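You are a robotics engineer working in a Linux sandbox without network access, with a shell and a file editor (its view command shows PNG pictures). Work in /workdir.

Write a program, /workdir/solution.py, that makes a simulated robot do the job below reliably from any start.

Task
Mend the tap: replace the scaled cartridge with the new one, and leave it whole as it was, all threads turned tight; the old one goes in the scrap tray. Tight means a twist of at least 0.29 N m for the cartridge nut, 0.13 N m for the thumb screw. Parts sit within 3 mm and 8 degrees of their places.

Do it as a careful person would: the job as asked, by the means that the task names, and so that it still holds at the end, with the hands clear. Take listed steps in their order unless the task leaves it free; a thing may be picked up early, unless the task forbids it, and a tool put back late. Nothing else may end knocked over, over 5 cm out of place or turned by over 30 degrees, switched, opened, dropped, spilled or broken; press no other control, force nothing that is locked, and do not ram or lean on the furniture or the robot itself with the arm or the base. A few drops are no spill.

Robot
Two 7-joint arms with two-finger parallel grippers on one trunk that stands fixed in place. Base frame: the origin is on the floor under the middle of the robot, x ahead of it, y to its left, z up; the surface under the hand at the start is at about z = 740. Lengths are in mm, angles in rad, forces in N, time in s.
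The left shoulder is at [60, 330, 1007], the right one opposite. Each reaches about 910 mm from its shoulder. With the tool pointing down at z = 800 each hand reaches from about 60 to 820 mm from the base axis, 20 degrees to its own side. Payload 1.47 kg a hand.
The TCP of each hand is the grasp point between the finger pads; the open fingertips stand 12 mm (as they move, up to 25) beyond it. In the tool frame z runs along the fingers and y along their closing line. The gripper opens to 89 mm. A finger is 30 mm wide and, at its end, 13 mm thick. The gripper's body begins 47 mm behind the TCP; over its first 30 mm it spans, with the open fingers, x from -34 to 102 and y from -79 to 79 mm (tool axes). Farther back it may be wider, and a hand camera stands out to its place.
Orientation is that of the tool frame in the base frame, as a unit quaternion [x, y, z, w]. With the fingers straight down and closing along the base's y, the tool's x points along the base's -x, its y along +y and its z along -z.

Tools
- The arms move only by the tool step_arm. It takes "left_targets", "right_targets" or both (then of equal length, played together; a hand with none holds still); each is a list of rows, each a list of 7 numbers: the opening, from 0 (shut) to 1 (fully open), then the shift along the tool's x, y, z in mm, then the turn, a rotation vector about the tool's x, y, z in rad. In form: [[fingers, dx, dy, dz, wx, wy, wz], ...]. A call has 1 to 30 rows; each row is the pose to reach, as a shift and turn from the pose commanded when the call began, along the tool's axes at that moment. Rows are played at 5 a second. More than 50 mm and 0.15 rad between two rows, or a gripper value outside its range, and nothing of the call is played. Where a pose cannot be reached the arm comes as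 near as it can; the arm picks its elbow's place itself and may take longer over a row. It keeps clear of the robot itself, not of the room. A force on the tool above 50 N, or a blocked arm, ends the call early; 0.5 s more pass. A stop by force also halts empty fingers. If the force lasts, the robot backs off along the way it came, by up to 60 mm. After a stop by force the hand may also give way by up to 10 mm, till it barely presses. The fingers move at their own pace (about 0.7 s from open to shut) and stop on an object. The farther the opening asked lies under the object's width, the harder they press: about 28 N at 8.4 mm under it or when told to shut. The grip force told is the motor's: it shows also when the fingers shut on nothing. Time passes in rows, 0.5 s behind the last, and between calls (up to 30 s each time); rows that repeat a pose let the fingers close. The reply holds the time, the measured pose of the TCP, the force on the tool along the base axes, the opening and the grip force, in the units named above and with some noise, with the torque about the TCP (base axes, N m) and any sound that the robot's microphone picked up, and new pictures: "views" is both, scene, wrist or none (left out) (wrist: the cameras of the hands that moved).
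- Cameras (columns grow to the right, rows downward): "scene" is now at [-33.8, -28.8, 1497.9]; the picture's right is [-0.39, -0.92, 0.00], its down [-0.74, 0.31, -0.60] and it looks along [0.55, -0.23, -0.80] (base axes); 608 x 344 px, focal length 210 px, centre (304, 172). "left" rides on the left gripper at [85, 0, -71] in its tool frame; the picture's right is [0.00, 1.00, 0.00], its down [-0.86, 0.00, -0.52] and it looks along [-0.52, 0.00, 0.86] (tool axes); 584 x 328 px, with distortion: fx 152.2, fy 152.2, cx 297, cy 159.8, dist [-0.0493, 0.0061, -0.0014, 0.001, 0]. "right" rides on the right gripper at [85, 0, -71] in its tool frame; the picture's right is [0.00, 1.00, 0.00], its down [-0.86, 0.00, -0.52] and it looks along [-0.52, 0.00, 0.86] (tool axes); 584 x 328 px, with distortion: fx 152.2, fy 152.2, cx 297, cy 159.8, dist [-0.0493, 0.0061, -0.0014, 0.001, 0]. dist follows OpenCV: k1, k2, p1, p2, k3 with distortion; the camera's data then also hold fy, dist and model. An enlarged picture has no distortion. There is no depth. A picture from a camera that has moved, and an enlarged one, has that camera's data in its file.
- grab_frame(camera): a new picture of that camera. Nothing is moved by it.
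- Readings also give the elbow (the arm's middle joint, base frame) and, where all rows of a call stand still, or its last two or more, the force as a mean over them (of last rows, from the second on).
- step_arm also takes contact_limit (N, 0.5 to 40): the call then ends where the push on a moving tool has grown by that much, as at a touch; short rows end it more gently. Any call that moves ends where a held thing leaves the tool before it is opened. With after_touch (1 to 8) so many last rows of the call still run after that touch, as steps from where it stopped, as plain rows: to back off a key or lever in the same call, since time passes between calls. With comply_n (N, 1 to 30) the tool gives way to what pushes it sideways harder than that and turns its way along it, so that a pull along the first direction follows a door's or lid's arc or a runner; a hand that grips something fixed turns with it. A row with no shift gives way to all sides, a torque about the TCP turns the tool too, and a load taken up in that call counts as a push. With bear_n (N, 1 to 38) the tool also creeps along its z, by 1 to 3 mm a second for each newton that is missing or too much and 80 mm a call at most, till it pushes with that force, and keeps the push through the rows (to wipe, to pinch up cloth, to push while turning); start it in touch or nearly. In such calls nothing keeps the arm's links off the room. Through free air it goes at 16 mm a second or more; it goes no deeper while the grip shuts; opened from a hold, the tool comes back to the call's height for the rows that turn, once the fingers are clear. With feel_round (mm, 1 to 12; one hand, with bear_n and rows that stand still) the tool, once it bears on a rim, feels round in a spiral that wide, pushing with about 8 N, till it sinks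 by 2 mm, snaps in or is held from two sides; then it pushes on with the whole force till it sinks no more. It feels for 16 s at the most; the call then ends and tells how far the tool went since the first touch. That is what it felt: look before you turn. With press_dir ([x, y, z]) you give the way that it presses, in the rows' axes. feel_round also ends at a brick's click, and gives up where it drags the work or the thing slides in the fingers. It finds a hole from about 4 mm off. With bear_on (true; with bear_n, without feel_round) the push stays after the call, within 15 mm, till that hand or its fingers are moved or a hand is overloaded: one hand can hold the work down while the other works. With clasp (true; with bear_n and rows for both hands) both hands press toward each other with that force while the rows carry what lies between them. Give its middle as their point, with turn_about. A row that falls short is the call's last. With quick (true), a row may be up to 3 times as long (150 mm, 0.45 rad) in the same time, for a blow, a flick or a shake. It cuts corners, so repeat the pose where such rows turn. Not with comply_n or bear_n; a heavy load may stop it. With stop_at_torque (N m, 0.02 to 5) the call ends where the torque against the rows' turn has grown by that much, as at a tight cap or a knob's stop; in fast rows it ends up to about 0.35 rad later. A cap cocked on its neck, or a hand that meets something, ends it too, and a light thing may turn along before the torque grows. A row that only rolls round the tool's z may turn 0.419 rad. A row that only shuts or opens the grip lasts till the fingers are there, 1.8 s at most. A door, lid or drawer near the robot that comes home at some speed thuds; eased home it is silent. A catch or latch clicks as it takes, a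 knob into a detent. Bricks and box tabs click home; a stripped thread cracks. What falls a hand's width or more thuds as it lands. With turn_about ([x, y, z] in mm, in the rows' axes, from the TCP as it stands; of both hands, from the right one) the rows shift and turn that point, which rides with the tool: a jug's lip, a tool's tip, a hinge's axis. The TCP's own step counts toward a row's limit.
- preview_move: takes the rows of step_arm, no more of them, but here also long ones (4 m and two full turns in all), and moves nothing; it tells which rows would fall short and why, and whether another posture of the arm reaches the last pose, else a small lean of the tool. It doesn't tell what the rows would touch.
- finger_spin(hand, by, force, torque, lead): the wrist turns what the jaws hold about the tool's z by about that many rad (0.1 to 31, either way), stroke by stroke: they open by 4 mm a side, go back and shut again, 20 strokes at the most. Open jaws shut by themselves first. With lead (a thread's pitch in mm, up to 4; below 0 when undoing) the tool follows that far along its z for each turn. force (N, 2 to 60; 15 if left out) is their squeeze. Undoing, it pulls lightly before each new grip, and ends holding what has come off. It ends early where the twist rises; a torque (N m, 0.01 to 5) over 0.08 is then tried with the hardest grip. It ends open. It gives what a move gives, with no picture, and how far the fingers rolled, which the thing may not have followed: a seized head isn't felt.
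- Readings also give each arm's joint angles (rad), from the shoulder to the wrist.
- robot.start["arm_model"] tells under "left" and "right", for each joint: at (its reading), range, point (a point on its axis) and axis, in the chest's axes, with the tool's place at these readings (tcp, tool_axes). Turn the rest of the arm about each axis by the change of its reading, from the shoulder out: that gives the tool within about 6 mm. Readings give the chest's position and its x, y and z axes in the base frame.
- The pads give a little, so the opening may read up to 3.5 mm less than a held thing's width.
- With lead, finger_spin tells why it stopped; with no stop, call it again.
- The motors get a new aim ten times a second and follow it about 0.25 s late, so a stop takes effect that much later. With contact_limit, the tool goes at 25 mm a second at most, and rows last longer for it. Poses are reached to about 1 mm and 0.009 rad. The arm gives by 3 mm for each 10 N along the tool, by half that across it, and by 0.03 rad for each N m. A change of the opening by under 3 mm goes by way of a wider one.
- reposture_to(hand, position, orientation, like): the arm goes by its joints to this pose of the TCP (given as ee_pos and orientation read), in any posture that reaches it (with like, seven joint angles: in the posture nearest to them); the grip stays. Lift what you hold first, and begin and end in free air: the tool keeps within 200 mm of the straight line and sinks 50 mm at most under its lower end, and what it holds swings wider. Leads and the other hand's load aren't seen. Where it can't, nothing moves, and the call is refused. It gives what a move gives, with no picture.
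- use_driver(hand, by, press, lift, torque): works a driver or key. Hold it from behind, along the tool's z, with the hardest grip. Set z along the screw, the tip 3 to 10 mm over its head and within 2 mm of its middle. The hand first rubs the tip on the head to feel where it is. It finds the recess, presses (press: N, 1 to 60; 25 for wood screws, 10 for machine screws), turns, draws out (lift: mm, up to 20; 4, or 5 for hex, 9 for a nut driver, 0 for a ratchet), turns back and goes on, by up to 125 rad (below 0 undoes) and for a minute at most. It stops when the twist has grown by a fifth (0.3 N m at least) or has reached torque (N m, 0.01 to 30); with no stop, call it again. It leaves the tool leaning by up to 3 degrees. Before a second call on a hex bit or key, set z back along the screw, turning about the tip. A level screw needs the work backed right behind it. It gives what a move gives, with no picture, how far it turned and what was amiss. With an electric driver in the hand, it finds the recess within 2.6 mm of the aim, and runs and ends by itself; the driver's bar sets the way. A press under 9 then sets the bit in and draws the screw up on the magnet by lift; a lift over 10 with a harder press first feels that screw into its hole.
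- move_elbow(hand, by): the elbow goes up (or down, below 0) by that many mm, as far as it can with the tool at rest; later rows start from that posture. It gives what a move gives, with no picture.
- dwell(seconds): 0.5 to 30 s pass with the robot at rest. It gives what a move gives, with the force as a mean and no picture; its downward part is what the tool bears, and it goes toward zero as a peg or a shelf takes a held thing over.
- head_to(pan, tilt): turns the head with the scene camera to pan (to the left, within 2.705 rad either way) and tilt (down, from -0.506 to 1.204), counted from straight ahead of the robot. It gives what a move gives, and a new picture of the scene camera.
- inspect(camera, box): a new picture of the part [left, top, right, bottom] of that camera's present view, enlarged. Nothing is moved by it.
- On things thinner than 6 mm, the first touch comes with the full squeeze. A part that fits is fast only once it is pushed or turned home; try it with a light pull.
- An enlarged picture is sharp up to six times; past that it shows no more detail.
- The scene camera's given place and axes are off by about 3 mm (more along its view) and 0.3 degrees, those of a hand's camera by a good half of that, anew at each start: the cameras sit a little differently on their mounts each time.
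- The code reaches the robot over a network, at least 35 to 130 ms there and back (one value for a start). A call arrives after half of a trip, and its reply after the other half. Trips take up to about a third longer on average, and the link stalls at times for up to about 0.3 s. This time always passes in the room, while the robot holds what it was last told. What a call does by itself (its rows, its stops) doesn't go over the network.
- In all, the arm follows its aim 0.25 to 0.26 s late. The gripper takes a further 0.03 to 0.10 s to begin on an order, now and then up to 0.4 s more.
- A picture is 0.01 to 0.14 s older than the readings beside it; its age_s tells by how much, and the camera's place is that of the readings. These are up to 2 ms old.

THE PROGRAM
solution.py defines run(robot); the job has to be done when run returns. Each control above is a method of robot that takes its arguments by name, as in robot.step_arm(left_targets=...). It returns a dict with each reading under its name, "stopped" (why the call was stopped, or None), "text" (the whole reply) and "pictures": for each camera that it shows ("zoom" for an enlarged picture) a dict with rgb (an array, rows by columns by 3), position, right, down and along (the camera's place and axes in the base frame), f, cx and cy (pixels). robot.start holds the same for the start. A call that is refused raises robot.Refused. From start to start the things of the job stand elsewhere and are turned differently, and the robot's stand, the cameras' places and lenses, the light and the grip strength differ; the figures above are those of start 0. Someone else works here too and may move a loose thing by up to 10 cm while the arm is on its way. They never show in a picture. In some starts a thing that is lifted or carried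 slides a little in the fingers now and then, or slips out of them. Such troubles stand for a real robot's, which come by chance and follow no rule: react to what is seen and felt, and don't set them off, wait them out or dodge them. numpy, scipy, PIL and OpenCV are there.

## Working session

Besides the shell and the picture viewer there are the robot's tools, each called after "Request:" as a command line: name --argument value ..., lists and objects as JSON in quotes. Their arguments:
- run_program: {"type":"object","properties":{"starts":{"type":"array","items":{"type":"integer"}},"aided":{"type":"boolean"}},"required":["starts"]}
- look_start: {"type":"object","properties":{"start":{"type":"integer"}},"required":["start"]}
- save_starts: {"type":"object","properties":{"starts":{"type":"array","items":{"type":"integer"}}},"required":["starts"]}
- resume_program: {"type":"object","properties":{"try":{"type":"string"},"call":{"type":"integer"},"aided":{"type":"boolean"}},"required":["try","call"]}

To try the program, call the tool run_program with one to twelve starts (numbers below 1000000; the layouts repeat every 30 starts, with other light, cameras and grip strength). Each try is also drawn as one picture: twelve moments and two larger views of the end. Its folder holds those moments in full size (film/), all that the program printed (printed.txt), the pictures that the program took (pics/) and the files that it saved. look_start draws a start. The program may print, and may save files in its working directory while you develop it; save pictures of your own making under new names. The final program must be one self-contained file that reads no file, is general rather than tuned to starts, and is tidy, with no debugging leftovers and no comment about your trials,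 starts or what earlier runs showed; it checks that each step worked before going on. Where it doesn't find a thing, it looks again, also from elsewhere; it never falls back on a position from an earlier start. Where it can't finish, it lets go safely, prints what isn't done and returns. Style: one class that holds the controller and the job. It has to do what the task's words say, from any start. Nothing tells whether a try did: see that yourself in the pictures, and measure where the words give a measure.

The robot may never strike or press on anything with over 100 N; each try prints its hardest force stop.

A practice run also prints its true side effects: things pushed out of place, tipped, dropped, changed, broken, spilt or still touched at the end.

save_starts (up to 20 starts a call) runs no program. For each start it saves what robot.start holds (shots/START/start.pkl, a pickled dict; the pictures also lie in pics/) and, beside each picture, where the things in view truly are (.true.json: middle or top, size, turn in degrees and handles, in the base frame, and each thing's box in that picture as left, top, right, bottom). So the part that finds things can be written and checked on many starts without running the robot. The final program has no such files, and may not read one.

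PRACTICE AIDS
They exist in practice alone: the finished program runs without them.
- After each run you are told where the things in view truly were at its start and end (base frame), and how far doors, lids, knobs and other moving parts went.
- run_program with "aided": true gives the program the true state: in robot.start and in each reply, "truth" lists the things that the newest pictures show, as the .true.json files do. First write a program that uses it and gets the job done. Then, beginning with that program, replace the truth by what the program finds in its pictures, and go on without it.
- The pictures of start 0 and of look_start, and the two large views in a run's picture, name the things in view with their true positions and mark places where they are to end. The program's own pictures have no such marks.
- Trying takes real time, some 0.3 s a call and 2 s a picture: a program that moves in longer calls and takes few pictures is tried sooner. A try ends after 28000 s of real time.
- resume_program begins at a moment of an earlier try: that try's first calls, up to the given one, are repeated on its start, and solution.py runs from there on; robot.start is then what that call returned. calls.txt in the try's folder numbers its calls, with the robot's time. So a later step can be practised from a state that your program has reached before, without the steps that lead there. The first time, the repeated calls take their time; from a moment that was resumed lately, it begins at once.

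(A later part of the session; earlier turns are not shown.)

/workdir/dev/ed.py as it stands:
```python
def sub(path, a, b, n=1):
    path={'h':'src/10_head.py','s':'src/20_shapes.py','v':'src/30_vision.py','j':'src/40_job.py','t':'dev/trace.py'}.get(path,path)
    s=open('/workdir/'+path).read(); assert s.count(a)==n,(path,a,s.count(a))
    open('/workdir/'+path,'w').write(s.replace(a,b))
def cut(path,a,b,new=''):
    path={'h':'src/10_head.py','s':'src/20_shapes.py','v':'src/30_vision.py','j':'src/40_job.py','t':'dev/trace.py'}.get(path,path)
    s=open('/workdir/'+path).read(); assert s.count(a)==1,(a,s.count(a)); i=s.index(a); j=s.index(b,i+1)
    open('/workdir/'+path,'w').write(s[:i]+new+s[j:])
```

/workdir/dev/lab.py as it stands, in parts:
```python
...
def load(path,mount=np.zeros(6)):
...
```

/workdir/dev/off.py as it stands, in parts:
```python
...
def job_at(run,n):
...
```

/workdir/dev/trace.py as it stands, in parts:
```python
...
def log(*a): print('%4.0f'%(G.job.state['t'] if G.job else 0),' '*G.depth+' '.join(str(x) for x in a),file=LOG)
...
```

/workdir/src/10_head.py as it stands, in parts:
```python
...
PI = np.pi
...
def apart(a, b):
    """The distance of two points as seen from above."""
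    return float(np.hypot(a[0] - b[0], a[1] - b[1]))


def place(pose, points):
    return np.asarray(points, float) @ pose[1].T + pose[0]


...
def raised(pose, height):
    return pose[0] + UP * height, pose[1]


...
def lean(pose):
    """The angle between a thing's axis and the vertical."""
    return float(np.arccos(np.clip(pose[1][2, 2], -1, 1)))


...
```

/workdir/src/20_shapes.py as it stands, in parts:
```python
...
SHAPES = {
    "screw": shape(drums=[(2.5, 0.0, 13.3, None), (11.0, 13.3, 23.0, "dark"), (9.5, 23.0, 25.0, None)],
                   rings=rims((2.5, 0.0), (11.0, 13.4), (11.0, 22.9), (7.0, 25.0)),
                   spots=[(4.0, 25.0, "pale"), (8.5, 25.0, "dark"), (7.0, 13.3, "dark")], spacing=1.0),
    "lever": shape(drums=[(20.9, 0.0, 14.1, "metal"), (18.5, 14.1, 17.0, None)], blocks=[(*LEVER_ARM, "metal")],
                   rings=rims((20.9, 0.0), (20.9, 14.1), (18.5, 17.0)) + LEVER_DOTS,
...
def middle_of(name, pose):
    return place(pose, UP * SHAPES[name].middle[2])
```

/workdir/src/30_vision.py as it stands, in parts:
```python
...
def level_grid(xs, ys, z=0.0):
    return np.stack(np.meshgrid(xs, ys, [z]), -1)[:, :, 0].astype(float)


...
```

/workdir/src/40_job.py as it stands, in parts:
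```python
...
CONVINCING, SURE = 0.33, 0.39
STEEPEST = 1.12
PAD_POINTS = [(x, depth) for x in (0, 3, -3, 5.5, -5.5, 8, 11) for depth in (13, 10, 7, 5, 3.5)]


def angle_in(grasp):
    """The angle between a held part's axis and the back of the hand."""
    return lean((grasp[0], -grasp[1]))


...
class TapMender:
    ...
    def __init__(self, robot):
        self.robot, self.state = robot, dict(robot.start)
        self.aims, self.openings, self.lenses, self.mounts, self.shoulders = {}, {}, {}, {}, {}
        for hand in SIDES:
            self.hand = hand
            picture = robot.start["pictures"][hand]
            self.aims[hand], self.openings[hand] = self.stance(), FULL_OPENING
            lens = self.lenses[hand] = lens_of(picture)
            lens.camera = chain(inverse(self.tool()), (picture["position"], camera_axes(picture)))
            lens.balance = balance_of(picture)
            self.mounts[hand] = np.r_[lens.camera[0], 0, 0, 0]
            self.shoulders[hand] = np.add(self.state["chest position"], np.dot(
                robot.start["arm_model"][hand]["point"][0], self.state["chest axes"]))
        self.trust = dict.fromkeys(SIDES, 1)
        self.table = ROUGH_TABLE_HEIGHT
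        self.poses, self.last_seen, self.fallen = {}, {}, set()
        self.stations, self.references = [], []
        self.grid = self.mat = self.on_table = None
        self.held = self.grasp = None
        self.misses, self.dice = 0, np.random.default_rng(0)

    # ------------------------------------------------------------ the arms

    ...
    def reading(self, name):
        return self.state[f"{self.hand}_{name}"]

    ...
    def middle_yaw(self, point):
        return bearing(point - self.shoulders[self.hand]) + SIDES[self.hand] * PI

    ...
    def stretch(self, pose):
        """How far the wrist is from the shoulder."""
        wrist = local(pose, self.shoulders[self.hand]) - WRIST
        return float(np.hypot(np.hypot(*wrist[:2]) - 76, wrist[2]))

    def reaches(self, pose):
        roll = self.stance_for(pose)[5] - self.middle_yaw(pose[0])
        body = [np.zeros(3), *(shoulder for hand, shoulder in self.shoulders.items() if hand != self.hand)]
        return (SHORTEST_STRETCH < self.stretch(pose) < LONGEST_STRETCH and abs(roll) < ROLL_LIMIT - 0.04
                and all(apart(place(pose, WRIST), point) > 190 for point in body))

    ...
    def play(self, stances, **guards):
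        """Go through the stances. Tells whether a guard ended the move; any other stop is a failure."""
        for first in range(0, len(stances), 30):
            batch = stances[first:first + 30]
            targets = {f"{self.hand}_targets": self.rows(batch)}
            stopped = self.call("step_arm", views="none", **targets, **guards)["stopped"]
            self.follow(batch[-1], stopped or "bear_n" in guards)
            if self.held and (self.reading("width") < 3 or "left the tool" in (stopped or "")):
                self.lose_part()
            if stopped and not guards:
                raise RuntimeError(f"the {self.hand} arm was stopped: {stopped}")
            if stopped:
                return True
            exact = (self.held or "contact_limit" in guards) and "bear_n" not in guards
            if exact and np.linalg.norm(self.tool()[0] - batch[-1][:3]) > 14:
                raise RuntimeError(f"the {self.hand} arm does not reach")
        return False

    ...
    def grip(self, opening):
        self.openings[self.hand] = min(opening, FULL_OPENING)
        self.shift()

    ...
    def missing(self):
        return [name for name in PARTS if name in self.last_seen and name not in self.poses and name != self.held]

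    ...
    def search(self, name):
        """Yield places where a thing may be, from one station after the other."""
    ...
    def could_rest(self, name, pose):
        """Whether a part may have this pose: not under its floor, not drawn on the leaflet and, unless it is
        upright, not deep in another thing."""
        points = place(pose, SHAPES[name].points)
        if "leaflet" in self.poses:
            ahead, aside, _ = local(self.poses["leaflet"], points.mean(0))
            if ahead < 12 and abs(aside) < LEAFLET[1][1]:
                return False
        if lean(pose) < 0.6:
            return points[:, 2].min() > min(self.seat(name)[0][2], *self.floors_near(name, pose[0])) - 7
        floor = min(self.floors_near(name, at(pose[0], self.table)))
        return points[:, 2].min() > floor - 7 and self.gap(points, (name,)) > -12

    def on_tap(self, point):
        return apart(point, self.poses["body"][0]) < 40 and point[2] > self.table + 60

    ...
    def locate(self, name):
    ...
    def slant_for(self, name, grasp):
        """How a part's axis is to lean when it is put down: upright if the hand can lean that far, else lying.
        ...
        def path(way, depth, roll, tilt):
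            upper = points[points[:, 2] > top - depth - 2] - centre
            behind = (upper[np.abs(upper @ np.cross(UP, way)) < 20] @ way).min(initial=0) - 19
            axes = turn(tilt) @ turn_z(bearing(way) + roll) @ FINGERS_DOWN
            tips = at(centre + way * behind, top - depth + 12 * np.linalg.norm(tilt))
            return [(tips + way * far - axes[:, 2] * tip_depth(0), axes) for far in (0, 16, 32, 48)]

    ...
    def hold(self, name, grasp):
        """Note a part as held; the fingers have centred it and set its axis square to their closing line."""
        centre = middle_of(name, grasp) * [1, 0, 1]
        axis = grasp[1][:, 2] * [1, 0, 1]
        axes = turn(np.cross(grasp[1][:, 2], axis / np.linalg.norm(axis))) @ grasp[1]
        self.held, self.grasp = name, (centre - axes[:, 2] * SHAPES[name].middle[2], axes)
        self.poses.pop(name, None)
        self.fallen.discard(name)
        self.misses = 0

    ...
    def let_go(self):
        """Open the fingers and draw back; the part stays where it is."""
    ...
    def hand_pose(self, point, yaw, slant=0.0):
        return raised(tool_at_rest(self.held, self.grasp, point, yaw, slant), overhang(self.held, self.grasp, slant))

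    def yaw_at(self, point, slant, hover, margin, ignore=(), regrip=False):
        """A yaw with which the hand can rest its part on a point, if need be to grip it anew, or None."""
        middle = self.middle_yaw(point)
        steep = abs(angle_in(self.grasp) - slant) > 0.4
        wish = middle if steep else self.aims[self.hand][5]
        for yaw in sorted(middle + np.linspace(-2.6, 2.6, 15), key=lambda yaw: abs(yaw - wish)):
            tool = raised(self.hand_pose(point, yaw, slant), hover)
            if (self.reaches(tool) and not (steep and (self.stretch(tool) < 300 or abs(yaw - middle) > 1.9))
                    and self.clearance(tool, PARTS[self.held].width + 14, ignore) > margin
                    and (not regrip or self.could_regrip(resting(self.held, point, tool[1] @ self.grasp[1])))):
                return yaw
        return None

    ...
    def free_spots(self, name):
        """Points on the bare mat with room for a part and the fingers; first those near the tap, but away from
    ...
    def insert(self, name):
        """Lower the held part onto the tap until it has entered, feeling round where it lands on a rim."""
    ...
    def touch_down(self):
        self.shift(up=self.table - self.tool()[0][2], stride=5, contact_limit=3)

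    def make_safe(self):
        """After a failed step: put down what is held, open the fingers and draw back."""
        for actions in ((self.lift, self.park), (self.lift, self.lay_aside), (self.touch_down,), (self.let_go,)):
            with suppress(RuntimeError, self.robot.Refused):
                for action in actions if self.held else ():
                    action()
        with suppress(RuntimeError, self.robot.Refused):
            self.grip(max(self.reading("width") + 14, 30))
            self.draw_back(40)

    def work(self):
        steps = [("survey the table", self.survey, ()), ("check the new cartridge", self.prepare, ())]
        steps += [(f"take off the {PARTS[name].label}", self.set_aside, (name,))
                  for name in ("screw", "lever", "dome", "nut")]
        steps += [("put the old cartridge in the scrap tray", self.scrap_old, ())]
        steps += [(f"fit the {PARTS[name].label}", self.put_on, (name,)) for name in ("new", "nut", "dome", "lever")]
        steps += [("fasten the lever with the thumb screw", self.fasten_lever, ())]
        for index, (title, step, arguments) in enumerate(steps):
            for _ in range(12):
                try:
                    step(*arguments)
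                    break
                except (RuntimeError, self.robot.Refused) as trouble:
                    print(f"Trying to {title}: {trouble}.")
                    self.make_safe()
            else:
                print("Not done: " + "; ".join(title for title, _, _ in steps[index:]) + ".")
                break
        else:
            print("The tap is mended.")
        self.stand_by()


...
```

View /workdir/runs/036_start2021/film/09_362s.png

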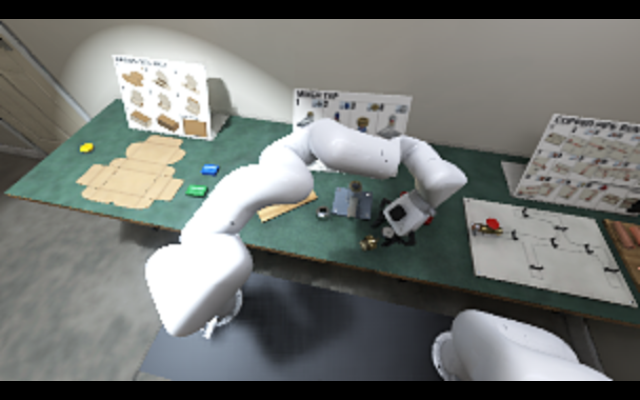

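```bash
cd /workdir; cat > dev/steep.py <<'E'
import re,glob,sys,numpy as np
pat=re.compile(r'^\s*(\d+)\s+\. (\S+) ([lr]) \[([^\]]*)\] t([\d.]+) y(-?[\d.]+) \[([^\]]*)\] F')
rows=[]
for f in sorted(glob.glob('runs/03[3-9]_*/log.txt')+glob.glob('runs/04*/log.txt')):
    if len(sys.argv)>1 and not any(a in f for a in sys.argv[1:]): continue
    last=None; ctx=''
    for l in open(f):
        if '> set_down' in l: ctx='set'
        if '> pick_up' in l: ctx='pick'
        if '> nudge' in l: ctx='nudge'
        m=pat.match(l)
        if not m: continue
        p=np.array(m[4].split(),float); t=float(m[5]); y=float(m[6]); j=np.array(m[7].split(),float)
        if 'passed its limit' in l or 'blocked' in l: print('STOP',f,l[:200])
        if t>0.4 and p[2]<830 and ('contact_limit' in l):
            s=1 if m[3]=='l' else -1
            mid=np.arctan2(p[1]-330*s,p[0]-60)+s*np.pi
            key=(f,ctx,round(t,1))
            if key!=last: rows.append((f[5:17],int(m[1]),ctx,m[3],t,y-mid,np.hypot(p[1]-330*s,p[0]-60),j))
            last=key
print(len(rows))
for r in sorted(rows,key=lambda r:(r[2],round(r[4],1),abs(r[5]))):
    if r[4]>0.7 or abs(r[7][4])>2: print(r[0],r[1],r[2],r[3],'t%.2f dy%.2f d%.0f'%r[4:7],r[7])
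E
python3 dev/steep.py | cut -c1-200; python3 - <<'E'
import pickle,glob
f=sorted(glob.glob('/workdir/shots/*/start.pkl'))[0]
d=pickle.load(open(f,'rb'))
for k,v in d['arm_model']['left'].items(): print(k,v)
E
```

```text
STOP runs/037_start126/log.txt  688     . 2 l [569.6 412.2 766.3] t1.00 y3.29 [-1.   0.6  0.8  2.4 -3.   0.7  2.6] F [-0.8, -1.0, 2.3] Mz -0.1 w 21.5 27.5 {'contact_limit': 4} stopped in row 2 (left h
150
033_start85/ 291 pick l t0.60 dy-2.71 d376 [ 1.1  0.1 -0.1  2.7 -2.2  0.3 -0.6]
035_start113 1595 pick l t0.99 dy-1.16 d424 [ 0.8  0.4 -0.6  2.4  1.4  1.2 -2.7]
033_start93/ 218 pick l t0.98 dy-1.16 d404 [ 0.6  0.4 -0.9  2.4  1.4  1.3 -2.7]
034_start100 210 pick l t0.98 dy-1.17 d456 [ 1.8 -1.  -1.9  2.4  0.1  0.4 -1.8]
035_start118 272 pick l t0.96 dy1.54 d387 [ 0.9  0.4 -0.2  2.3 -0.9  1.2  2.6]
034_start105 877 pick l t0.98 dy-1.55 d378 [ 1.8 -0.7 -2.   2.4  0.3  0.9 -2.2]
033_start95/ 362 pick l t0.96 dy1.56 d338 [ 1.1  0.3 -0.1  2.4 -0.9  1.2  2.7]
035_start116 247 pick l t0.97 dy1.56 d326 [-0.9 -0.7  2.   2.5 -0.3  0.9  2.3]
033_start89/ 499 set r t0.73 dy-1.14 d454 [ 1.   0.3 -0.2  2.4 -1.2  0.7  2.4]
035_start113 1083 set l t0.95 dy-0.77 d476 [-0.   0.3 -0.2  2.4  1.9  0.8 -2.7]
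037_start127 578 set l t0.95 dy1.88 d348 [ 0.8  0.5  0.4  2.2 -0.8  1.4  2.9]
035_start111 712 set l t0.97 dy0.00 d624 [ 1.7  0.7 -0.6  2.   2.9  0.4 -2.5]
034_start103 438 set l t0.98 dy-0.00 d606 [-0.4  0.8  0.9  2.1 -2.8  0.5  2.3]
034_start107 756 set l t0.98 dy0.00 d670 [ 1.5  0.8 -0.6  1.8  2.8  0.4 -2.4]
034_start98/ 676 set l t0.98 dy0.01 d615 [-1.  -1.   2.1  2.1  2.7  0.6 -1.9]
034_start108 607 set l t0.97 dy-0.01 d664 [ 1.6  0.7 -0.4  1.8  2.9  0.3 -2.6]
037_start126 688 set l t1.00 dy-0.01 d516 [-1.   0.6  0.8  2.4 -3.   0.7  2.6]
035_start112 610 set l t0.98 dy0.37 d578 [ 2.2  1.3 -1.2  2.3 -0.4 -0.7  1.7]
034_start106 599 set l t0.97 dy0.38 d547 [ 0.9  0.4  0.2  2.3 -2.4  0.6  2.7]
034_start107 1031 set l t0.97 dy-0.38 d512 [-0.   0.8  0.7  2.6 -0.4 -0.8 -0.5]
035_start110 203 set l t0.98 dy0.39 d603 [ 0.8  0.5  0.3  2.1 -2.3  0.6  2.6]
035_start111 517 set l t0.97 dy-0.75 d485 [-1.2  1.1  1.2  2.6  0.2 -0.2 -1.7]
035_start113 1118 set l t0.97 dy-0.76 d486 [ 0.4  0.4  0.2  2.4  1.8  0.7 -2.7]
035_start111 441 set l t0.97 dy0.77 d477 [ 1.9  1.1 -1.3  2.5 -0.6 -0.2  2. ]
035_start113 693 set l t0.98 dy-0.78 d477 [-0.8  0.4  0.4  2.4  1.8  0.7 -2.7]
035_start113 1313 set l t1.03 dy-0.78 d475 [ 0.5  0.5 -0.7  2.4  2.   1.2 -2.7]
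035_start111 360 set l t0.97 dy0.78 d477 [ 1.9  1.1 -1.   2.5  1.  -0.1  0.7]
034_start107 705 set l t1.02 dy1.09 d461 [-0.2  0.9 -0.6  1.5  1.   1.9  0.3]
034_start108 525 set l t1.03 dy1.09 d400 [-0.2  0.6 -0.4  1.8  0.8  1.7  0.3]
034_start107 142 set l t0.97 dy1.14 d493 [ 0.9  0.5  0.3  2.2 -1.4  1.1  2.6]
034_start107 1075 set l t0.96 dy1.14 d496 [ 2.2  0.9 -1.   2.3 -0.6  0.4  2.1]
035_start112 575 set l t0.98 dy-1.16 d487 [ 0.6  0.5 -0.   2.2  1.3  1.  -2.6]
033_start94/ 628 set l t0.98 dy-1.16 d414 [ 0.6  0.4 -0.4  2.4  1.4  1.2 -2.7]
037_start127 614 set l t0.99 dy1.51 d431 [ 0.8  0.6  0.5  2.1 -1.2  1.4  2.8]
034_start98/ 933 set l t0.98 dy-1.51 d337 [-0.1  0.3  0.4  2.5  0.9  1.1 -2.7]
033_start92/ 397 set l t0.98 dy1.52 d312 [ 2.5  0.7 -1.1  2.5 -0.3  0.9  2.3]
034_start98/ 889 set l t0.98 dy1.52 d399 [ 0.9  0.6 -0.7  2.3 -0.7  0.9  2.5]
033_start90/ 610 set l t0.97 dy-1.52 d404 [ 0.9  0.6 -0.7  2.2  1.2  1.5 -2.8]
033_start85/ 315 set l t0.98 dy1.53 d345 [ 1.7  1.  -1.2  2.5  0.1  0.8  1.9]
034_start108 558 set l t0.96 dy1.53 d395 [ 1.2  0.7 -1.   2.3 -0.4  0.8  2.3]
034_start104 1013 set l t0.98 dy-1.53 d419 [-0.6  0.6  0.6  2.2  0.7  1.  -2.5]
034_start105 705 set l t1.02 dy-1.54 d302 [-0.1  0.3  0.1  2.5  0.9  1.2 -2.8]
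034_start106 566 set l t0.98 dy-1.54 d390 [ 0.3  0.5 -0.3  2.2  1.   1.3 -2.7]
034_start106 452 set l t1.01 dy1.84 d391 [ 0.8  0.4 -0.8  2.4  1.3  1.4  0.4]
033_start92/ 310 set l t0.98 dy-1.88 d574 [ 0.7  1.1  0.2  1.2  0.6  1.6 -2.4]
034_start105 772 set l t0.98 dy-1.91 d309 [ 0.2  0.4 -0.2  2.3  0.7  1.4 -2.9]
035_start114 370 set l t0.99 dy-1.92 d314 [ 0.8  0.6 -0.8  2.2  0.9  1.6 -3. ]
034_start105 833 set l t1.00 dy-1.92 d309 [-1.   0.8  1.   2.3  0.   1.1 -2.3]
035_start113 510 set l t1.08 dy-0.77 d475 [-0.5  0.4  0.3  2.4  1.8  0.9 -2.8]
035_start113 1507 set l t1.09 dy-0.77 d476 [ 0.   0.4 -0.3  2.4  1.9  1.1 -2.8]
035_start113 1563 set l t1.13 dy-0.77 d473 [ 0.3  0.5 -0.6  2.4  2.   1.3 -2.8]
035_start113 1380 set l t1.09 dy-0.78 d474 [-0.3  0.4  0.1  2.4  1.8  1.  -2.8]
035_start113 1448 set l t1.06 dy-0.78 d475 [-0.3  0.4  0.   2.4  1.8  0.9 -2.8]
034_start100 426 set l t1.09 dy1.89 d465 [ 2.2  1.5 -1.3  1.7  0.4  1.4  1.8]
035_start114 312 set l t1.12 dy1.91 d343 [ 1.1  0.6  0.1  2.1 -0.7  1.5  2.9]
033_start95/ 328 set l t1.08 dy1.91 d383 [ 0.8  0.8  0.7  1.9 -1.   1.7  3. ]
033_start87/ 339 set l t1.17 dy0.00 d609 [ 1.5  1.  -0.6  2.2 -0.  -1.1  0.5]
034_start98/ 1220 set l t1.25 dy-0.00 d522 [ 1.7  1.1 -0.7  2.5  0.1 -1.4  0.7]
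034_start101 347 set l t1.28 dy-0.00 d547 [ 1.7  1.1 -0.8  2.4  0.  -1.4  0.7]
035_start118 929 set l t1.29 dy0.01 d551 [ 1.5  1.1 -0.9  2.4  0.  -1.4  0.8]
034_start98/ 1306 set l t1.30 dy-0.01 d521 [ 0.2  1.1  0.8  2.5 -0.1 -1.4 -0.8]
033_start87/ 628 set l t1.31 dy0.38 d622 [ 1.3  0.5 -0.2  2.1 -2.5  0.9  2.9]
033_start95/ 906 set l t1.31 dy0.76 d620 [ 1.2  0.7  0.1  2.  -1.9  1.1  2.6]
033_start95/ 631 set l t1.29 dy0.77 d614 [ 1.7  0.8 -0.5  2.  -1.7  0.8  2.8]
034_start107 533 set l t1.31 dy-1.17 d386 [ 0.1  0.4 -0.1  2.4  1.3  1.4 -2.9]
035_start114 570 set l t1.31 dy1.93 d345 [ 0.8  0.8  0.5  1.9 -0.9  1.9  3. ]
at [0.73339, -0.25307, 0.08831, 1.72648, 0.02217, 1.66731, -2.32007]
range [[-3.05433, 3.05433], [-2.02458, 2.05949], [-3.05433, 3.05433], [-0.05236, 3.15905], [-3.05433, 3.05433], [-1.65806, 3.10669], [-3.05433, 3.05433]]
point [[60.0, 330.0, 0.0], [60.0, 330.0, 0.0], [5.5, 379.1, 283.7], [40.0, 341.8, 296.8], [265.9, 96.6, 406.9], [265.9, 96.6, 406.9], [317.7, 40.9, 309.9]]
axis [[0.0, 0.0, -1.0], [0.6694, 0.7429, 0.0], [0.186, -0.1676, -0.9681], [0.7303, 0.6828, 0.0221], [-0.6782, 0.7285, -0.0963], [0.7319, 0.6814, 0.0001], [-0.0001, -0.0001, 1.0]]
slides [False, False, False, False, False, False, False]
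tcp [317.7, 40.9, 160.1]
tool_axes [[-1.0, -0.0004, -0.0001], [-0.0004, 1.0, 0.0001], [0.0001, 0.0001, -1.0]]
```

```bash
cd /workdir; python3 - <<'E'
import glob,json,cv2,numpy as np
fs=sorted(glob.glob('runs/036_start2021/pics/*_zoom.png'))
ims=[]
for f in fs[-38:-8]:
    d=json.load(open(f[:-4]+'.json'))
    im=cv2.resize(cv2.imread(f),(300,168))
    n=f.split('/')[-1][:3]
    cv2.putText(im,n,(3,14),0,0.5,(0,255,255),1)
    ims.append(im)
    print(n,np.round(d.get('position',d.get('position_mm',[0]))),np.round(d['along'],2),{k:d[k] for k in d if k in('t','time')})
while len(ims)%5: ims.append(ims[0]*0)
cv2.imwrite('pics/a.png',np.vstack([np.hstack(ims[i:i+5]) for i in range(0,len(ims),5)]))
E
grep -c inspect runs/036_start2021/calls.txt; grep inspect runs/036_start2021/calls.txt | tail -38 | head -30 | awk '{printf "%s@%s ",$1,$2}'
```

```text
138 [263. 104. 891.] [ 0.51 -0.07 -0.86] {}
141 [262. 105. 863.] [ 0.51 -0.09 -0.85] {}
148 [263. 104. 888.] [ 0.51 -0.08 -0.86] {}
150 [414.  14. 966.] [ 0.51 -0.08 -0.86] {}
183 [328.  26. 891.] [ 0.03 -0.52 -0.86] {}
186 [370.  53. 891.] [-0.31 -0.42 -0.85] {}
188 [ 436. -163.  892.] [-0.35 -0.38 -0.86] {}
190 [ 396. -168.  892.] [-0.37 -0.35 -0.86] {}
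192 [384. 235. 891.] [-0.31 -0.42 -0.86] {}
195 [ 438. -210.  891.] [-0.37 -0.37 -0.86] {}
197 [ 398. -214.  891.] [-0.38 -0.35 -0.86] {}
199 [373. 244. 891.] [-0.42 -0.29 -0.86] {}
201 [598. 196. 891.] [-0.24 -0.46 -0.86] {}
213 [ 382. -146.  924.] [-0.3   0.42 -0.85] {}
215 [373.   6. 914.] [-0.29 -0.43 -0.86] {}
222 [306. -28. 927.] [ 0.25  0.33 -0.91] {}
224 [ 368. -209.  927.] [ 0.21 -0.36 -0.91] {}
226 [ 324. -208.  927.] [ 0.18 -0.37 -0.91] {}
229 [340. 182. 927.] [-0.18 -0.37 -0.91] {}
231 [340. 182. 899.] [-0.18 -0.37 -0.91] {}
238 [294.  89. 875.] [ 0.23  0.46 -0.86] {}
242 [ 296. -182. 1191.] [ 0.43 -0.29 -0.86] {}
244 [426.  48. 993.] [ 0.43 -0.29 -0.86] {}
246 [ 548.   64. 1013.] [-0.4  -0.32 -0.86] {}
254 [ 295. -181. 1190.] [ 0.43 -0.29 -0.85] {}
256 [421.  53. 996.] [ 0.43 -0.29 -0.85] {}
258 [559.  58. 997.] [-0.41 -0.32 -0.85] {}
265 [ 562.  -51. 1082.] [-0.41  0.31 -0.86] {}
269 [474.  82. 992.] [ 0.14 -0.5  -0.86] {}
271 [587.   0. 986.] [-0.52  0.   -0.86] {}
68
114@229.4 116@231.4 123@239.6 125@243.0 154@300.6 156@303.2 158@306.8 160@308.6 162@313.5 164@319.8 166@321.6 168@326.9 170@330.6 181@350.4 183@353.8 189@372.6 191@378.5 193@380.5 195@386.6 197@388.6 204@399.2 207@407.7 209@412.8 211@417.0 218@436.8 220@441.8 222@445.8 228@470.2 231@480.8 233@485.0 
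```

View /workdir/pics/a.png

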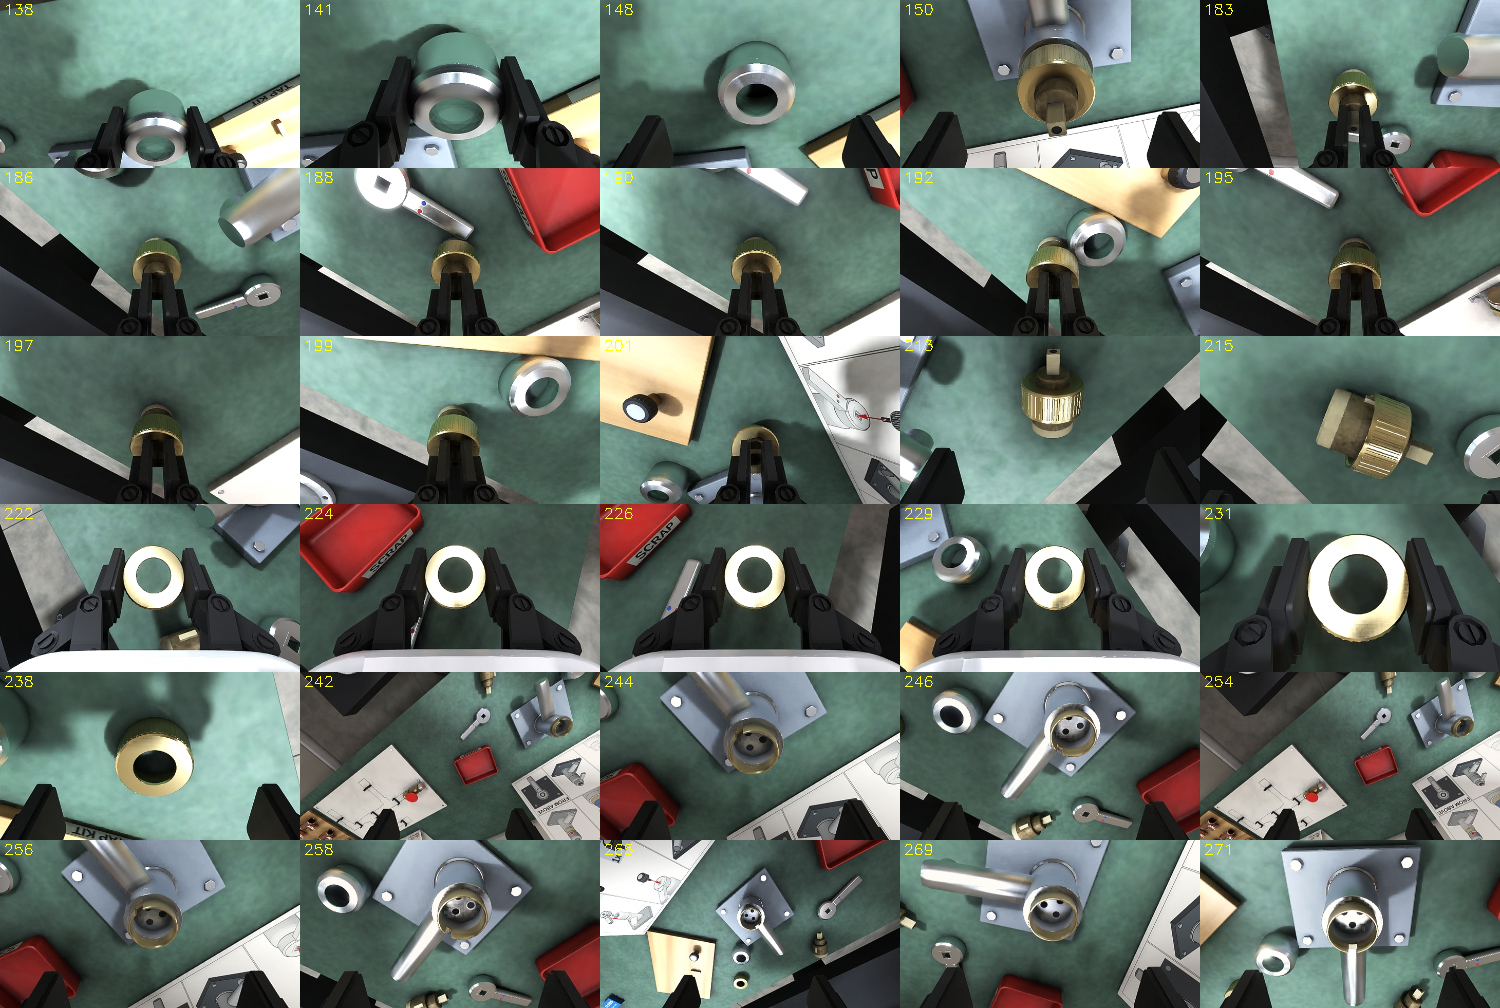

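```bash
cd /workdir; cat > dev/girth.py <<'E'
import re,glob,sys,numpy as np
pat=re.compile(r'^\s*(\d+)\s+\. (\S+) ([lr]) \[([^\]]*)\] t([\d.]+) .* w (-?[\d.]+) (-?[\d.]+) ')
n=0
for f in sorted(glob.glob('runs/0[2-9]*/log.txt')):
    if len(sys.argv)>1 and not any(a in f for a in sys.argv[1:]): continue
    last=None; ctx=''; name=''
    for l in open(f):
        m=re.search(r'> (pick_up|unscrew|screw_home) . (\w+)',l)
        if m: name=m[2]
        m=re.search(r'> (\w+)',l)
        if m: ctx=m[1]
        m=pat.match(l)
        if not m: continue
        w,g=float(m[6]),float(m[7])
        if g>15 and w>3:
            if last is not None and abs(w-last)>1.5: print(f[5:17],m[1],name,ctx,last,'->',w,m[4]); n+=1
            last=w
        else: last=None
print(n)
E
python3 dev/girth.py | tail -50
```

```text
022_start1/l 279 dome lift 49.6 -> 8.8 649.1 -50.1 893.3
033_start89/ 340 old lift 34.7 -> 12.5 447.6 100.4 902.6
035_start114 706 dome lift 48.1 -> 9.3 484.1  50.3 897.7
3
```

```bash
cd /workdir; for f in $(grep -l "pick_up RuntimeError('the fingers did not close" runs/03[3-7]_*/log.txt); do echo "== $f"; grep -B14 "! pick_up RuntimeError('the fingers did not close" $f | grep "< locate\|< examine\|did not close\| \. 1 " | sed -e 's/  */ /g' -e 's/\[ /[/g' -e 's/ \[[^]]*\] F \[[^]]*\] Mz [^ ]*//' | grep -v "< locate" | cut -c1-130 | tail -9; done
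```

```text
== runs/033_start87/log.txt
 419 < examine [([440.5 -206.2 755.9] ln3.13 x-2.39 z0.00) 0.46] ERR[-0.3 -0.4 -0.8] tilt 179/179 dyaw -179 age 0
 436 . 1 l [440.1 -206.3 771. ] t0.48 y3.89 w 0.1 22.7 
 436 ! pick_up RuntimeError('the fingers did not close on the lever')
== runs/033_start92/log.txt
 673 < examine [([281.5 -9.5 740.1] ln0.00 x0.59 z-0.26) 0.63] ERR[0.5 0.5 0.1] tilt 0/0 dyaw 59 age 0
 683 . 1 l [281.1 -8.8 767.4] t0.00 y4.75 w 0.0 22.3 
 683 ! pick_up RuntimeError('the fingers did not close on the cartridge nut')
== runs/033_start93/log.txt
 525 < examine [([567.3 -150.8 759.5] ln1.61 x-0.90 z0.74) 0.63] ERR[0.1 -2.1 -2. ] tilt 92/90 dyaw 85 age 0
 538 . 1 r [584.1 -135. 794.9] t0.00 y-2.40 w 39.4 0.0 
 540 . 1 r [586.4 -134.7 798.9] t0.01 y-2.40 w 4.6 26.9 
 540 ! pick_up RuntimeError('the fingers did not close on the old cartridge')
 557 < examine [([571.3 -151.2 756.9] ln1.54 x-0.43 z0.77) 0.62] ERR[0.1 -0.3 -1.7] tilt 88/90 dyaw 113 age 0
 569 . 1 r [591.9 -131.7 795.9] t0.00 y-5.51 w 40.0 0.0 
 570 . 1 r [593.2 -131.2 798.9] t0.00 y-5.51 w 5.0 26.5 
 570 ! pick_up RuntimeError('the fingers did not close on the old cartridge')
== runs/033_start95/log.txt
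 202 < examine [([372.4 133.6 766.5] ln1.58 x-3.08 z1.59) 0.63] ERR[-0.9 0.1 1.3] tilt 90/90 dyaw 92 age 0
 214 . 1 l [371.4 158.7 797.1] t0.60 y4.73 w 38.9 0.1 
 215 . 1 l [373.3 160.1 801.1] t0.60 y4.73 w 0.0 21.8 
 215 ! pick_up RuntimeError('the fingers did not close on the thumb screw')
 226 < examine [([373.4 131.8 765.3] ln1.55 x-0.04 z1.47) 0.51] ERR[0.7 0.3 0.6] tilt 88/90 dyaw -86 age 0
 239 . 1 l [376.3 160.6 797. ] t0.60 y4.61 w 28.4 0.0 
 240 . 1 l [377.7 161.2 799.5] t0.60 y4.61 w 0.2 22.0 
 240 ! pick_up RuntimeError('the fingers did not close on the thumb screw')
== runs/033_start96/log.txt
 616 < examine [([520. 317. 775.] ln1.58 x1.52 z3.11) 0.08] ERR[59. 378.6 16.9] tilt 90/0 dyaw -97 age 0
 629 < examine [([443.4 -61.3 740. ] ln0.00 x0.95 z-1.03) 0.47] ERR[0.4 -0.3 0. ] tilt 0/0 dyaw -130 age 0
 639 . 1 l [443.9 -60.8 770.7] t0.00 y4.88 w 0.0 22.2 
 639 ! pick_up RuntimeError('the fingers did not close on the cover dome')
== runs/034_start102/log.txt
 266 < examine [([489.2 -11.1 739.6] ln0.00 x2.83 z1.64) 0.76] ERR[0.2 -0.1 0.1] tilt 0/0 dyaw 6 age 0
 271 . 1 l [488.4 -11.4 795.8] t0.01 y4.97 w 38.0 0.1 
 272 . 1 l [488.4 -11.4 795.8] t0.01 y4.97 w 0.0 23.0 
 272 ! pick_up RuntimeError('the fingers did not close on the thumb screw')
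 273 . 1 l [488.4 -11.4 795.7] t0.01 y4.97 w 30.1 0.1 
 276 < examine [([489.2 -11. 739.7] ln0.00 x2.83 z1.71) 0.79] ERR[0.2 0.1 0.2] tilt 0/0 dyaw 6 age 0
 280 . 1 l [488.4 -10.4 795.9] t0.00 y4.97 w 37.8 0.0 
 281 . 1 l [488.5 -10.4 795.9] t0.00 y4.97 w 0.0 23.2 
 281 ! pick_up RuntimeError('the fingers did not close on the thumb screw')
== runs/035_start110/log.txt
 517 < examine [([439.5 -19.9 881.1] ln2.48 x1.63 z-1.30) 0.39] ERR[-75.2 160.8 97.1] tilt 142/90 dyaw 115 age 0
 527 . 1 r [444.7 -38.3 871.8] t0.00 y-4.44 w 0.0 15.9 
 527 ! pick_up RuntimeError('the fingers did not close on the old cartridge')
== runs/035_start120/log.txt
 556 < examine [([539. -72.5 879.5] ln2.52 x1.82 z-1.28) 0.45] ERR[-0.7 140.3 93.8] tilt 144/90 dyaw 19 age 0
 567 . 1 r [544.8 -89.6 870.4] t0.00 y-4.42 w 0.0 23.1 
 567 ! pick_up RuntimeError('the fingers did not close on the old cartridge')
```

```bash
cd /workdir; python3 - <<'E'
import sys; sys.path.insert(0,'dev')
from ed import *
sub('j','''        self.held = self.grasp = None
''','''        self.held = self.grasp = self.girth = None
''')
sub('j','''            if self.held and (self.reading("width") < 3 or "left the tool" in (stopped or "")):''',
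'''            if self.held and (self.reading("width") < self.girth - 4 or "left the tool" in (stopped or "")):''')
sub('j','''        self.held, self.grasp = name, (centre - axes[:, 2] * SHAPES[name].middle[2], axes)
''','''        self.held, self.grasp = name, (centre - axes[:, 2] * SHAPES[name].middle[2], axes)
        self.girth = self.reading("width")
''')
sub('j','''        """After a failed step: put down what is held, open the fingers and draw back."""
        for actions in ((self.lift, self.park), (self.lift, self.lay_aside), (self.touch_down,), (self.let_go,)):
            with suppress(RuntimeError, self.robot.Refused):
                for action in actions if self.held else ():
                    action()
        with suppress(RuntimeError, self.robot.Refused):
            self.grip(''','''        """After a failed step: put down what is held, or what the fingers have caught instead, and draw back."""
        for actions in ((self.lift, self.park), (self.lift, self.lay_aside)):
            with suppress(*self.troubles):
                for action in actions if self.held else ():
                    action()
        with suppress(*self.troubles):
            if self.openings[self.hand] == 0 and self.reading("width") > 3:
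                self.touch_down()
            if self.held:
                self.let_go()
        with suppress(*self.troubles):
            self.held = None
            self.grip(''')
sub('j','''                try:
                    step(*arguments)
                    break
                except (RuntimeError, self.robot.Refused) as trouble:''','''                try:
                    for name in self.missing():
                        self.locate(name)
                    step(*arguments)
                    break
                except self.troubles as trouble:''')
sub('j','''        self.misses, self.dice = 0, np.random.default_rng(0)
''','''        self.misses, self.dice = 0, np.random.default_rng(0)
        self.troubles = RuntimeError, ValueError, IndexError, robot.Refused
''')
sub('j','''        """A yaw with which the hand can rest its part on a point, if need be to grip it anew, or None."""
        middle = self.middle_yaw(point)
        steep = abs(angle_in(self.grasp) - slant) > 0.4
        wish = middle if steep else self.aims[self.hand][5]
        for yaw in sorted(middle + np.linspace(-2.6, 2.6, 15), key=lambda yaw: abs(yaw - wish)):
            tool = raised(self.hand_pose(point, yaw, slant), hover)
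            if (self.reaches(tool) and not (steep and (self.stretch(tool) < 300 or abs(yaw - middle) > 1.9))
''','''        """A yaw with which the hand can rest its part on a point, if need be to grip it anew, or None.
        A hand that leans steeply does so to the side, where the wrist is far from its limits."""
        middle = self.middle_yaw(point)
        steep = abs(angle_in(self.grasp) - slant) > 0.4
        yaws = sorted(middle + np.linspace(-2.6, 2.6, 15), key=lambda yaw: abs(yaw - self.aims[self.hand][5]))
        for yaw in middle + np.array(ASIDE) if steep else yaws:
            tool = raised(self.hand_pose(point, yaw, slant), hover)
            if (self.reaches(tool) and not (steep and self.stretch(tool) < 300)
''')
sub('j','''STEEPEST = 1.12
''','''STEEPEST = 1.12
ASIDE = [side * angle for angle in (0.9, 1.15, 0.65, 1.4, 1.65, 1.88) for side in (1, -1)]
''')
sub('j','''        """Whether a part may have this pose: not under its floor, not drawn on the leaflet and, unless it is
        upright, not deep in another thing."""
        points = place(pose, SHAPES[name].points)
''','''        """Whether a part may have this pose: not under its floor, not drawn on the leaflet and, unless it is
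        upright, not deep in another thing. A cartridge cannot lie on the tap."""
        points = place(pose, SHAPES[name].points)
        if name in ("old", "new") and lean(pose) > 1.2 and self.on_tap(middle_of(name, pose)):
            return False
''')
E
cat runs/*/printed.txt | grep -E "^[A-Za-z.]*Error|^StopIter|^cv2" | cut -c1-110 | sort | uniq -c | sort -rn | head; cat dev/off.py; cat dev/mc.py | head -60
```

```text
      3 SystemError: too long
      1 ValueError: zero-size array to reduction operation maximum which has no identity
      1 RuntimeError: the tap could not be measured
      1 KeyError: 'right_ee_pos'
exec(open('/workdir/dev/lab.py').read())
exec(open('/workdir/src/40_job.py').read())
import pickle
def job_at(run,n):
    s=int(run.split('start')[1])%30
    R=SimpleNamespace(start=pickle.load(open(f'/workdir/shots/{s}/start.pkl','rb')))
    job=TapMender(R); d=json.load(open(f'/workdir/runs/{run}/v{n:03d}.json')); job.hand=d['hand']
    job.poses={k:(np.array(p),np.array(r)) for k,(p,r) in d['poses'].items()}; job.table=job.poses['body'][0][2]
    job.held=d['held']; job.grasp=d['grasp'] and tuple(np.array(x) for x in d['grasp']); job.mounts[job.hand]=np.array(d['mount'])
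    job.state[job.hand+'_ee_pos']=d['tcp']; job.state[job.hand+'_orientation']=d['quat']; job.state[job.hand+'_width']=d['width']
    job.aims[job.hand]=job.stance_for(job.tool())
    return job
def view(run,n): return load(f'/workdir/runs/{run}/v{n:03d}')
def fits(run): return [json.loads(l) for l in open(f'/workdir/runs/{run}/fits.jsonl')]
def P(f): return np.array(f['p']),np.array(f['R'])
exec(open('/workdir/dev/off.py').read())
import time
rng=np.random.default_rng(int(sys.argv[2]) if len(sys.argv)>2 else 0); N=int(sys.argv[1])
base=job_at('033_start92',106)
def sample(job,name,kind):
    tap=job.poses['body']
    while 1:
        p=place(tap,[rng.uniform(-70,150),rng.uniform(-100,100),0]); yaw=rng.uniform(0,2*PI)
        ax=turn_z(yaw)@{'up':turn_y(0.1*(name=='lever')),'down':turn([PI,0,0]),'lie':turn_y(PI/2) if name!='screw' else turn_y(1.05)}[kind]
        if name=='lever' and kind=='lie': ax=turn_z(yaw)@turn_y(0.14)@turn([PI/2,0,0])
        q=local(tap,p); on=PLATE[0][0]+8<q[0]<PLATE[1][0]-8 and abs(q[1])<62
        pose=resting(name,at(p,job.table+15*on+0.2),ax)
        if job.gap(place(pose,SHAPES[name].points),(name,))>-0.1 and (on or job.gap(place(pose,SHAPES[name].points),(name,))>0.5): return pose,q
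for name,kinds in (('nut','up down lie'),('lever','up down'),('dome','up down lie'),('screw','lie down'),('new','lie up')):
    for kind in kinds.split():
        res=[];bad=[]
        for i in range(N):
            job=base; tap=job.poses['body']; job.last_seen={}; job.held=None
            order=['new','nut','dome','lever','screw']
            job.poses={'body':tap}; job.poses.update({n:job.seat(n) for n in order[:order.index(name)]})
            pose,q=sample(job,name,kind); job.poses[name]=pose
            tool,play=job.grip_for(name,pose)
            if tool is not None:
                r='g'
                if hasattr(job,'way_out'):
                    job.state['left_width']=PARTS[name].width
                    job.hold(name,chain(inverse(tool),pose)); t=raised(tool,3); e=job.way_out(t)
                    c0=min(job.clearance(t),2)-1; r='d' if e else 'g' if min(job.clearance(raised(t,h)) for h in range(0,80,8))>c0 else 'X'
            else:
                r='-'
                class Stop(Exception): pass
                def tr(*a,**k): raise Stop
                job.travel=tr
                try: job.nudge(name,pose)
                except Stop: r='n'
            res.append(r)
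            if r in '-X': bad.append('%s(%d,%d)'%(r,q[0],q[1]))
        print(name,kind,{k:res.count(k) for k in sorted(set(res))},*bad,flush=True)
```

```bash
cd /workdir; cat > dev/spots.py <<'E'
exec(open('/workdir/dev/off.py').read())
import re,glob,time
new=list(ASIDE); old=sorted(np.linspace(-2.6,2.6,15)[2:-2],key=abs)
cases=[]
for f in sorted(glob.glob('/workdir/runs/03[457]_*/log.txt')):
    L=open(f).read().split('\n')
    for i,l in enumerate(L):
        if '> set_down l' in l:
            for k in L[i:i+5]:
                m=re.search(r'spot (\w+) \[v(\d+)\]',k)
                if m: cases.append((f.split('/')[-2],int(m[2]),l)); break
n=0
for run,v,l in cases:
    job=job_at(run,v)
    if not job.held: continue
    slant=job.slant_for(job.held,job.grasp)
    if abs(angle_in(job.grasp)-slant)<0.4: continue
    n+=1
    if n%2: continue
    tap=job.poses['body'][0]
    job.grid=level_grid(tap[0]+np.arange(-330,261,3),tap[1]+np.arange(-540,721,3),job.table)
    r=job.grid-tap; job.mat=(r[...,0]>-250)&(r[...,0]<200)&(r[...,1]>-400)&(r[...,1]<540)
    out=[]
    for ASIDE in (old,new):
        tried=[]; res=None; t0=time.time()
        for p in job.free_spots(job.held):
            if any(apart(p,o)<35 for o in tried): continue
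            tried.append(p)
            yaw=job.yaw_at(p,slant,14,10,regrip=slant>=PI/2 and job.held!='old')
            if yaw is not None: res='(%d,%d) dy%.1f n%d %.0fs'%(*(p-tap)[:2],yaw-job.middle_yaw(p),len(tried),time.time()-t0); break
        out.append(res)
    print(run[4:],v,job.held,'tap',tap[:2].round(),'sl%.1f'%slant,*out,sep=' | ',flush=True)
E
python3 dev/spots.py
```

```text
Traceback (most recent call last):
  File "/workdir/dev/spots.py", line 14, in <module>
    job=job_at(run,v)
  File "<string>", line 7, in job_at
  File "<string>", line 87, in __init__
AttributeError: 'types.SimpleNamespace' object has no attribute 'Refused'
```

```bash
cd /workdir; sed -i "s/R=SimpleNamespace(start=/R=SimpleNamespace(Refused=KeyError,start=/" dev/off.py; python3 dev/spots.py
```

```text
start101 | 43 | lever | tap | [497.   0.] | sl1.3 | (-105,-135) dy0.0 n1 0s | (-150,90) dy-1.1 n2 0s
start104 | 152 | nut | tap | [597.   0.] | sl1.6 | (-165,135) dy-1.5 n4 1s | (-165,135) dy-1.4 n4 1s
start105 | 94 | screw | tap | [497.  50.] | sl1.6 | (-180,120) dy-1.9 n11 2s | (-180,120) dy-1.6 n11 2s
start106 | 66 | nut | tap | [547. -50.] | sl1.6 | (-150,180) dy1.9 n3 0s | (-150,180) dy1.9 n3 0s
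start106 | 86 | nut | tap | [547. -50.] | sl0.0 | (-165,-75) dy0.4 n1 0s | (-165,-75) dy0.9 n1 0s
start107 | 57 | lever | tap | [547.  50.] | sl1.2 | (-165,60) dy-1.1 n1 0s | (-165,60) dy-1.1 n1 0s
start107 | 81 | nut | tap | [547.  50.] | sl0.0 | (-105,-285) dy0.0 n1 0s | (-105,-285) dy0.9 n1 0s
start107 | 121 | dome | tap | [547.  50.] | sl0.0 | (-105,-135) dy0.4 n1 0s | (-105,-135) dy0.9 n1 0s
start108 | 70 | nut | tap | [447. -50.] | sl1.6 | (0,465) dy1.5 n11 1s | (0,465) dy1.1 n11 0s
start98 | 66 | new | tap | [447.   0.] | sl1.6 | (0,435) dy-1.1 n10 1s | (60,135) dy-0.9 n8 1s
start98 | 93 | dome | tap | [447.   0.] | sl1.6 | (0,435) dy1.5 n15 2s | (0,435) dy1.2 n15 2s
start98 | 129 | lever | tap | [447.   0.] | sl1.3 | (-105,-135) dy0.0 n1 0s | (-150,90) dy-1.4 n3 0s
start109 | 54 | nut | tap | [547. 100.] | sl1.6 | (-90,-225) dy-1.5 n3 0s | (-90,-225) dy-1.4 n3 0s
start111 | 47 | nut | tap | [497.   0.] | sl1.6 | (29,180) dy0.7 n8 1s | (29,180) dy0.9 n8 1s
start111 | 71 | nut | tap | [497.   0.] | sl0.0 | (-120,-225) dy0.0 n2 0s | (-120,-225) dy0.6 n2 0s
start112 | 77 | nut | tap | [ 547. -100.] | sl1.6 | (-180,120) dy-1.1 n5 1s | (-180,120) dy-1.1 n5 1s
start113 | 72 | nut | tap | [ 547. -100.] | sl1.6 | (0,390) dy-0.7 n7 1s | (0,390) dy-0.9 n7 1s
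start113 | 172 | dome | tap | [ 547. -100.] | sl1.6 | (0,390) dy-0.7 n9 2s | (0,390) dy0.9 n9 1s
start113 | 204 | screw | tap | [ 547. -100.] | sl1.6 | (0,390) dy-0.7 n12 2s | (0,390) dy0.9 n12 1s
start113 | 231 | screw | tap | [ 547. -100.] | sl1.6 | (0,390) dy-0.7 n12 2s | (0,390) dy0.9 n12 2s
start113 | 257 | screw | tap | [ 547. -100.] | sl1.6 | (0,390) dy-0.7 n12 2s | (0,390) dy0.9 n12 1s
start114 | 58 | screw | tap | [497.  50.] | sl1.6 | (-165,135) dy-1.9 n5 0s | (-165,135) dy1.7 n5 1s
start118 | 86 | screw | tap | [547. 100.] | sl0.0 | (-60,-150) dy0.0 n1 0s | (-60,-150) dy0.9 n1 0s
start120 | 94 | new | tap | [547. -99.] | sl0.0 | (-165,-60) dy-0.7 n1 0s | (-165,-60) dy-0.9 n1 0s
start127 | 65 | dome | tap | [497. -50.] | sl1.6 | (-195,135) dy1.9 n7 1s | (-180,90) dy-1.4 n4 0s
```

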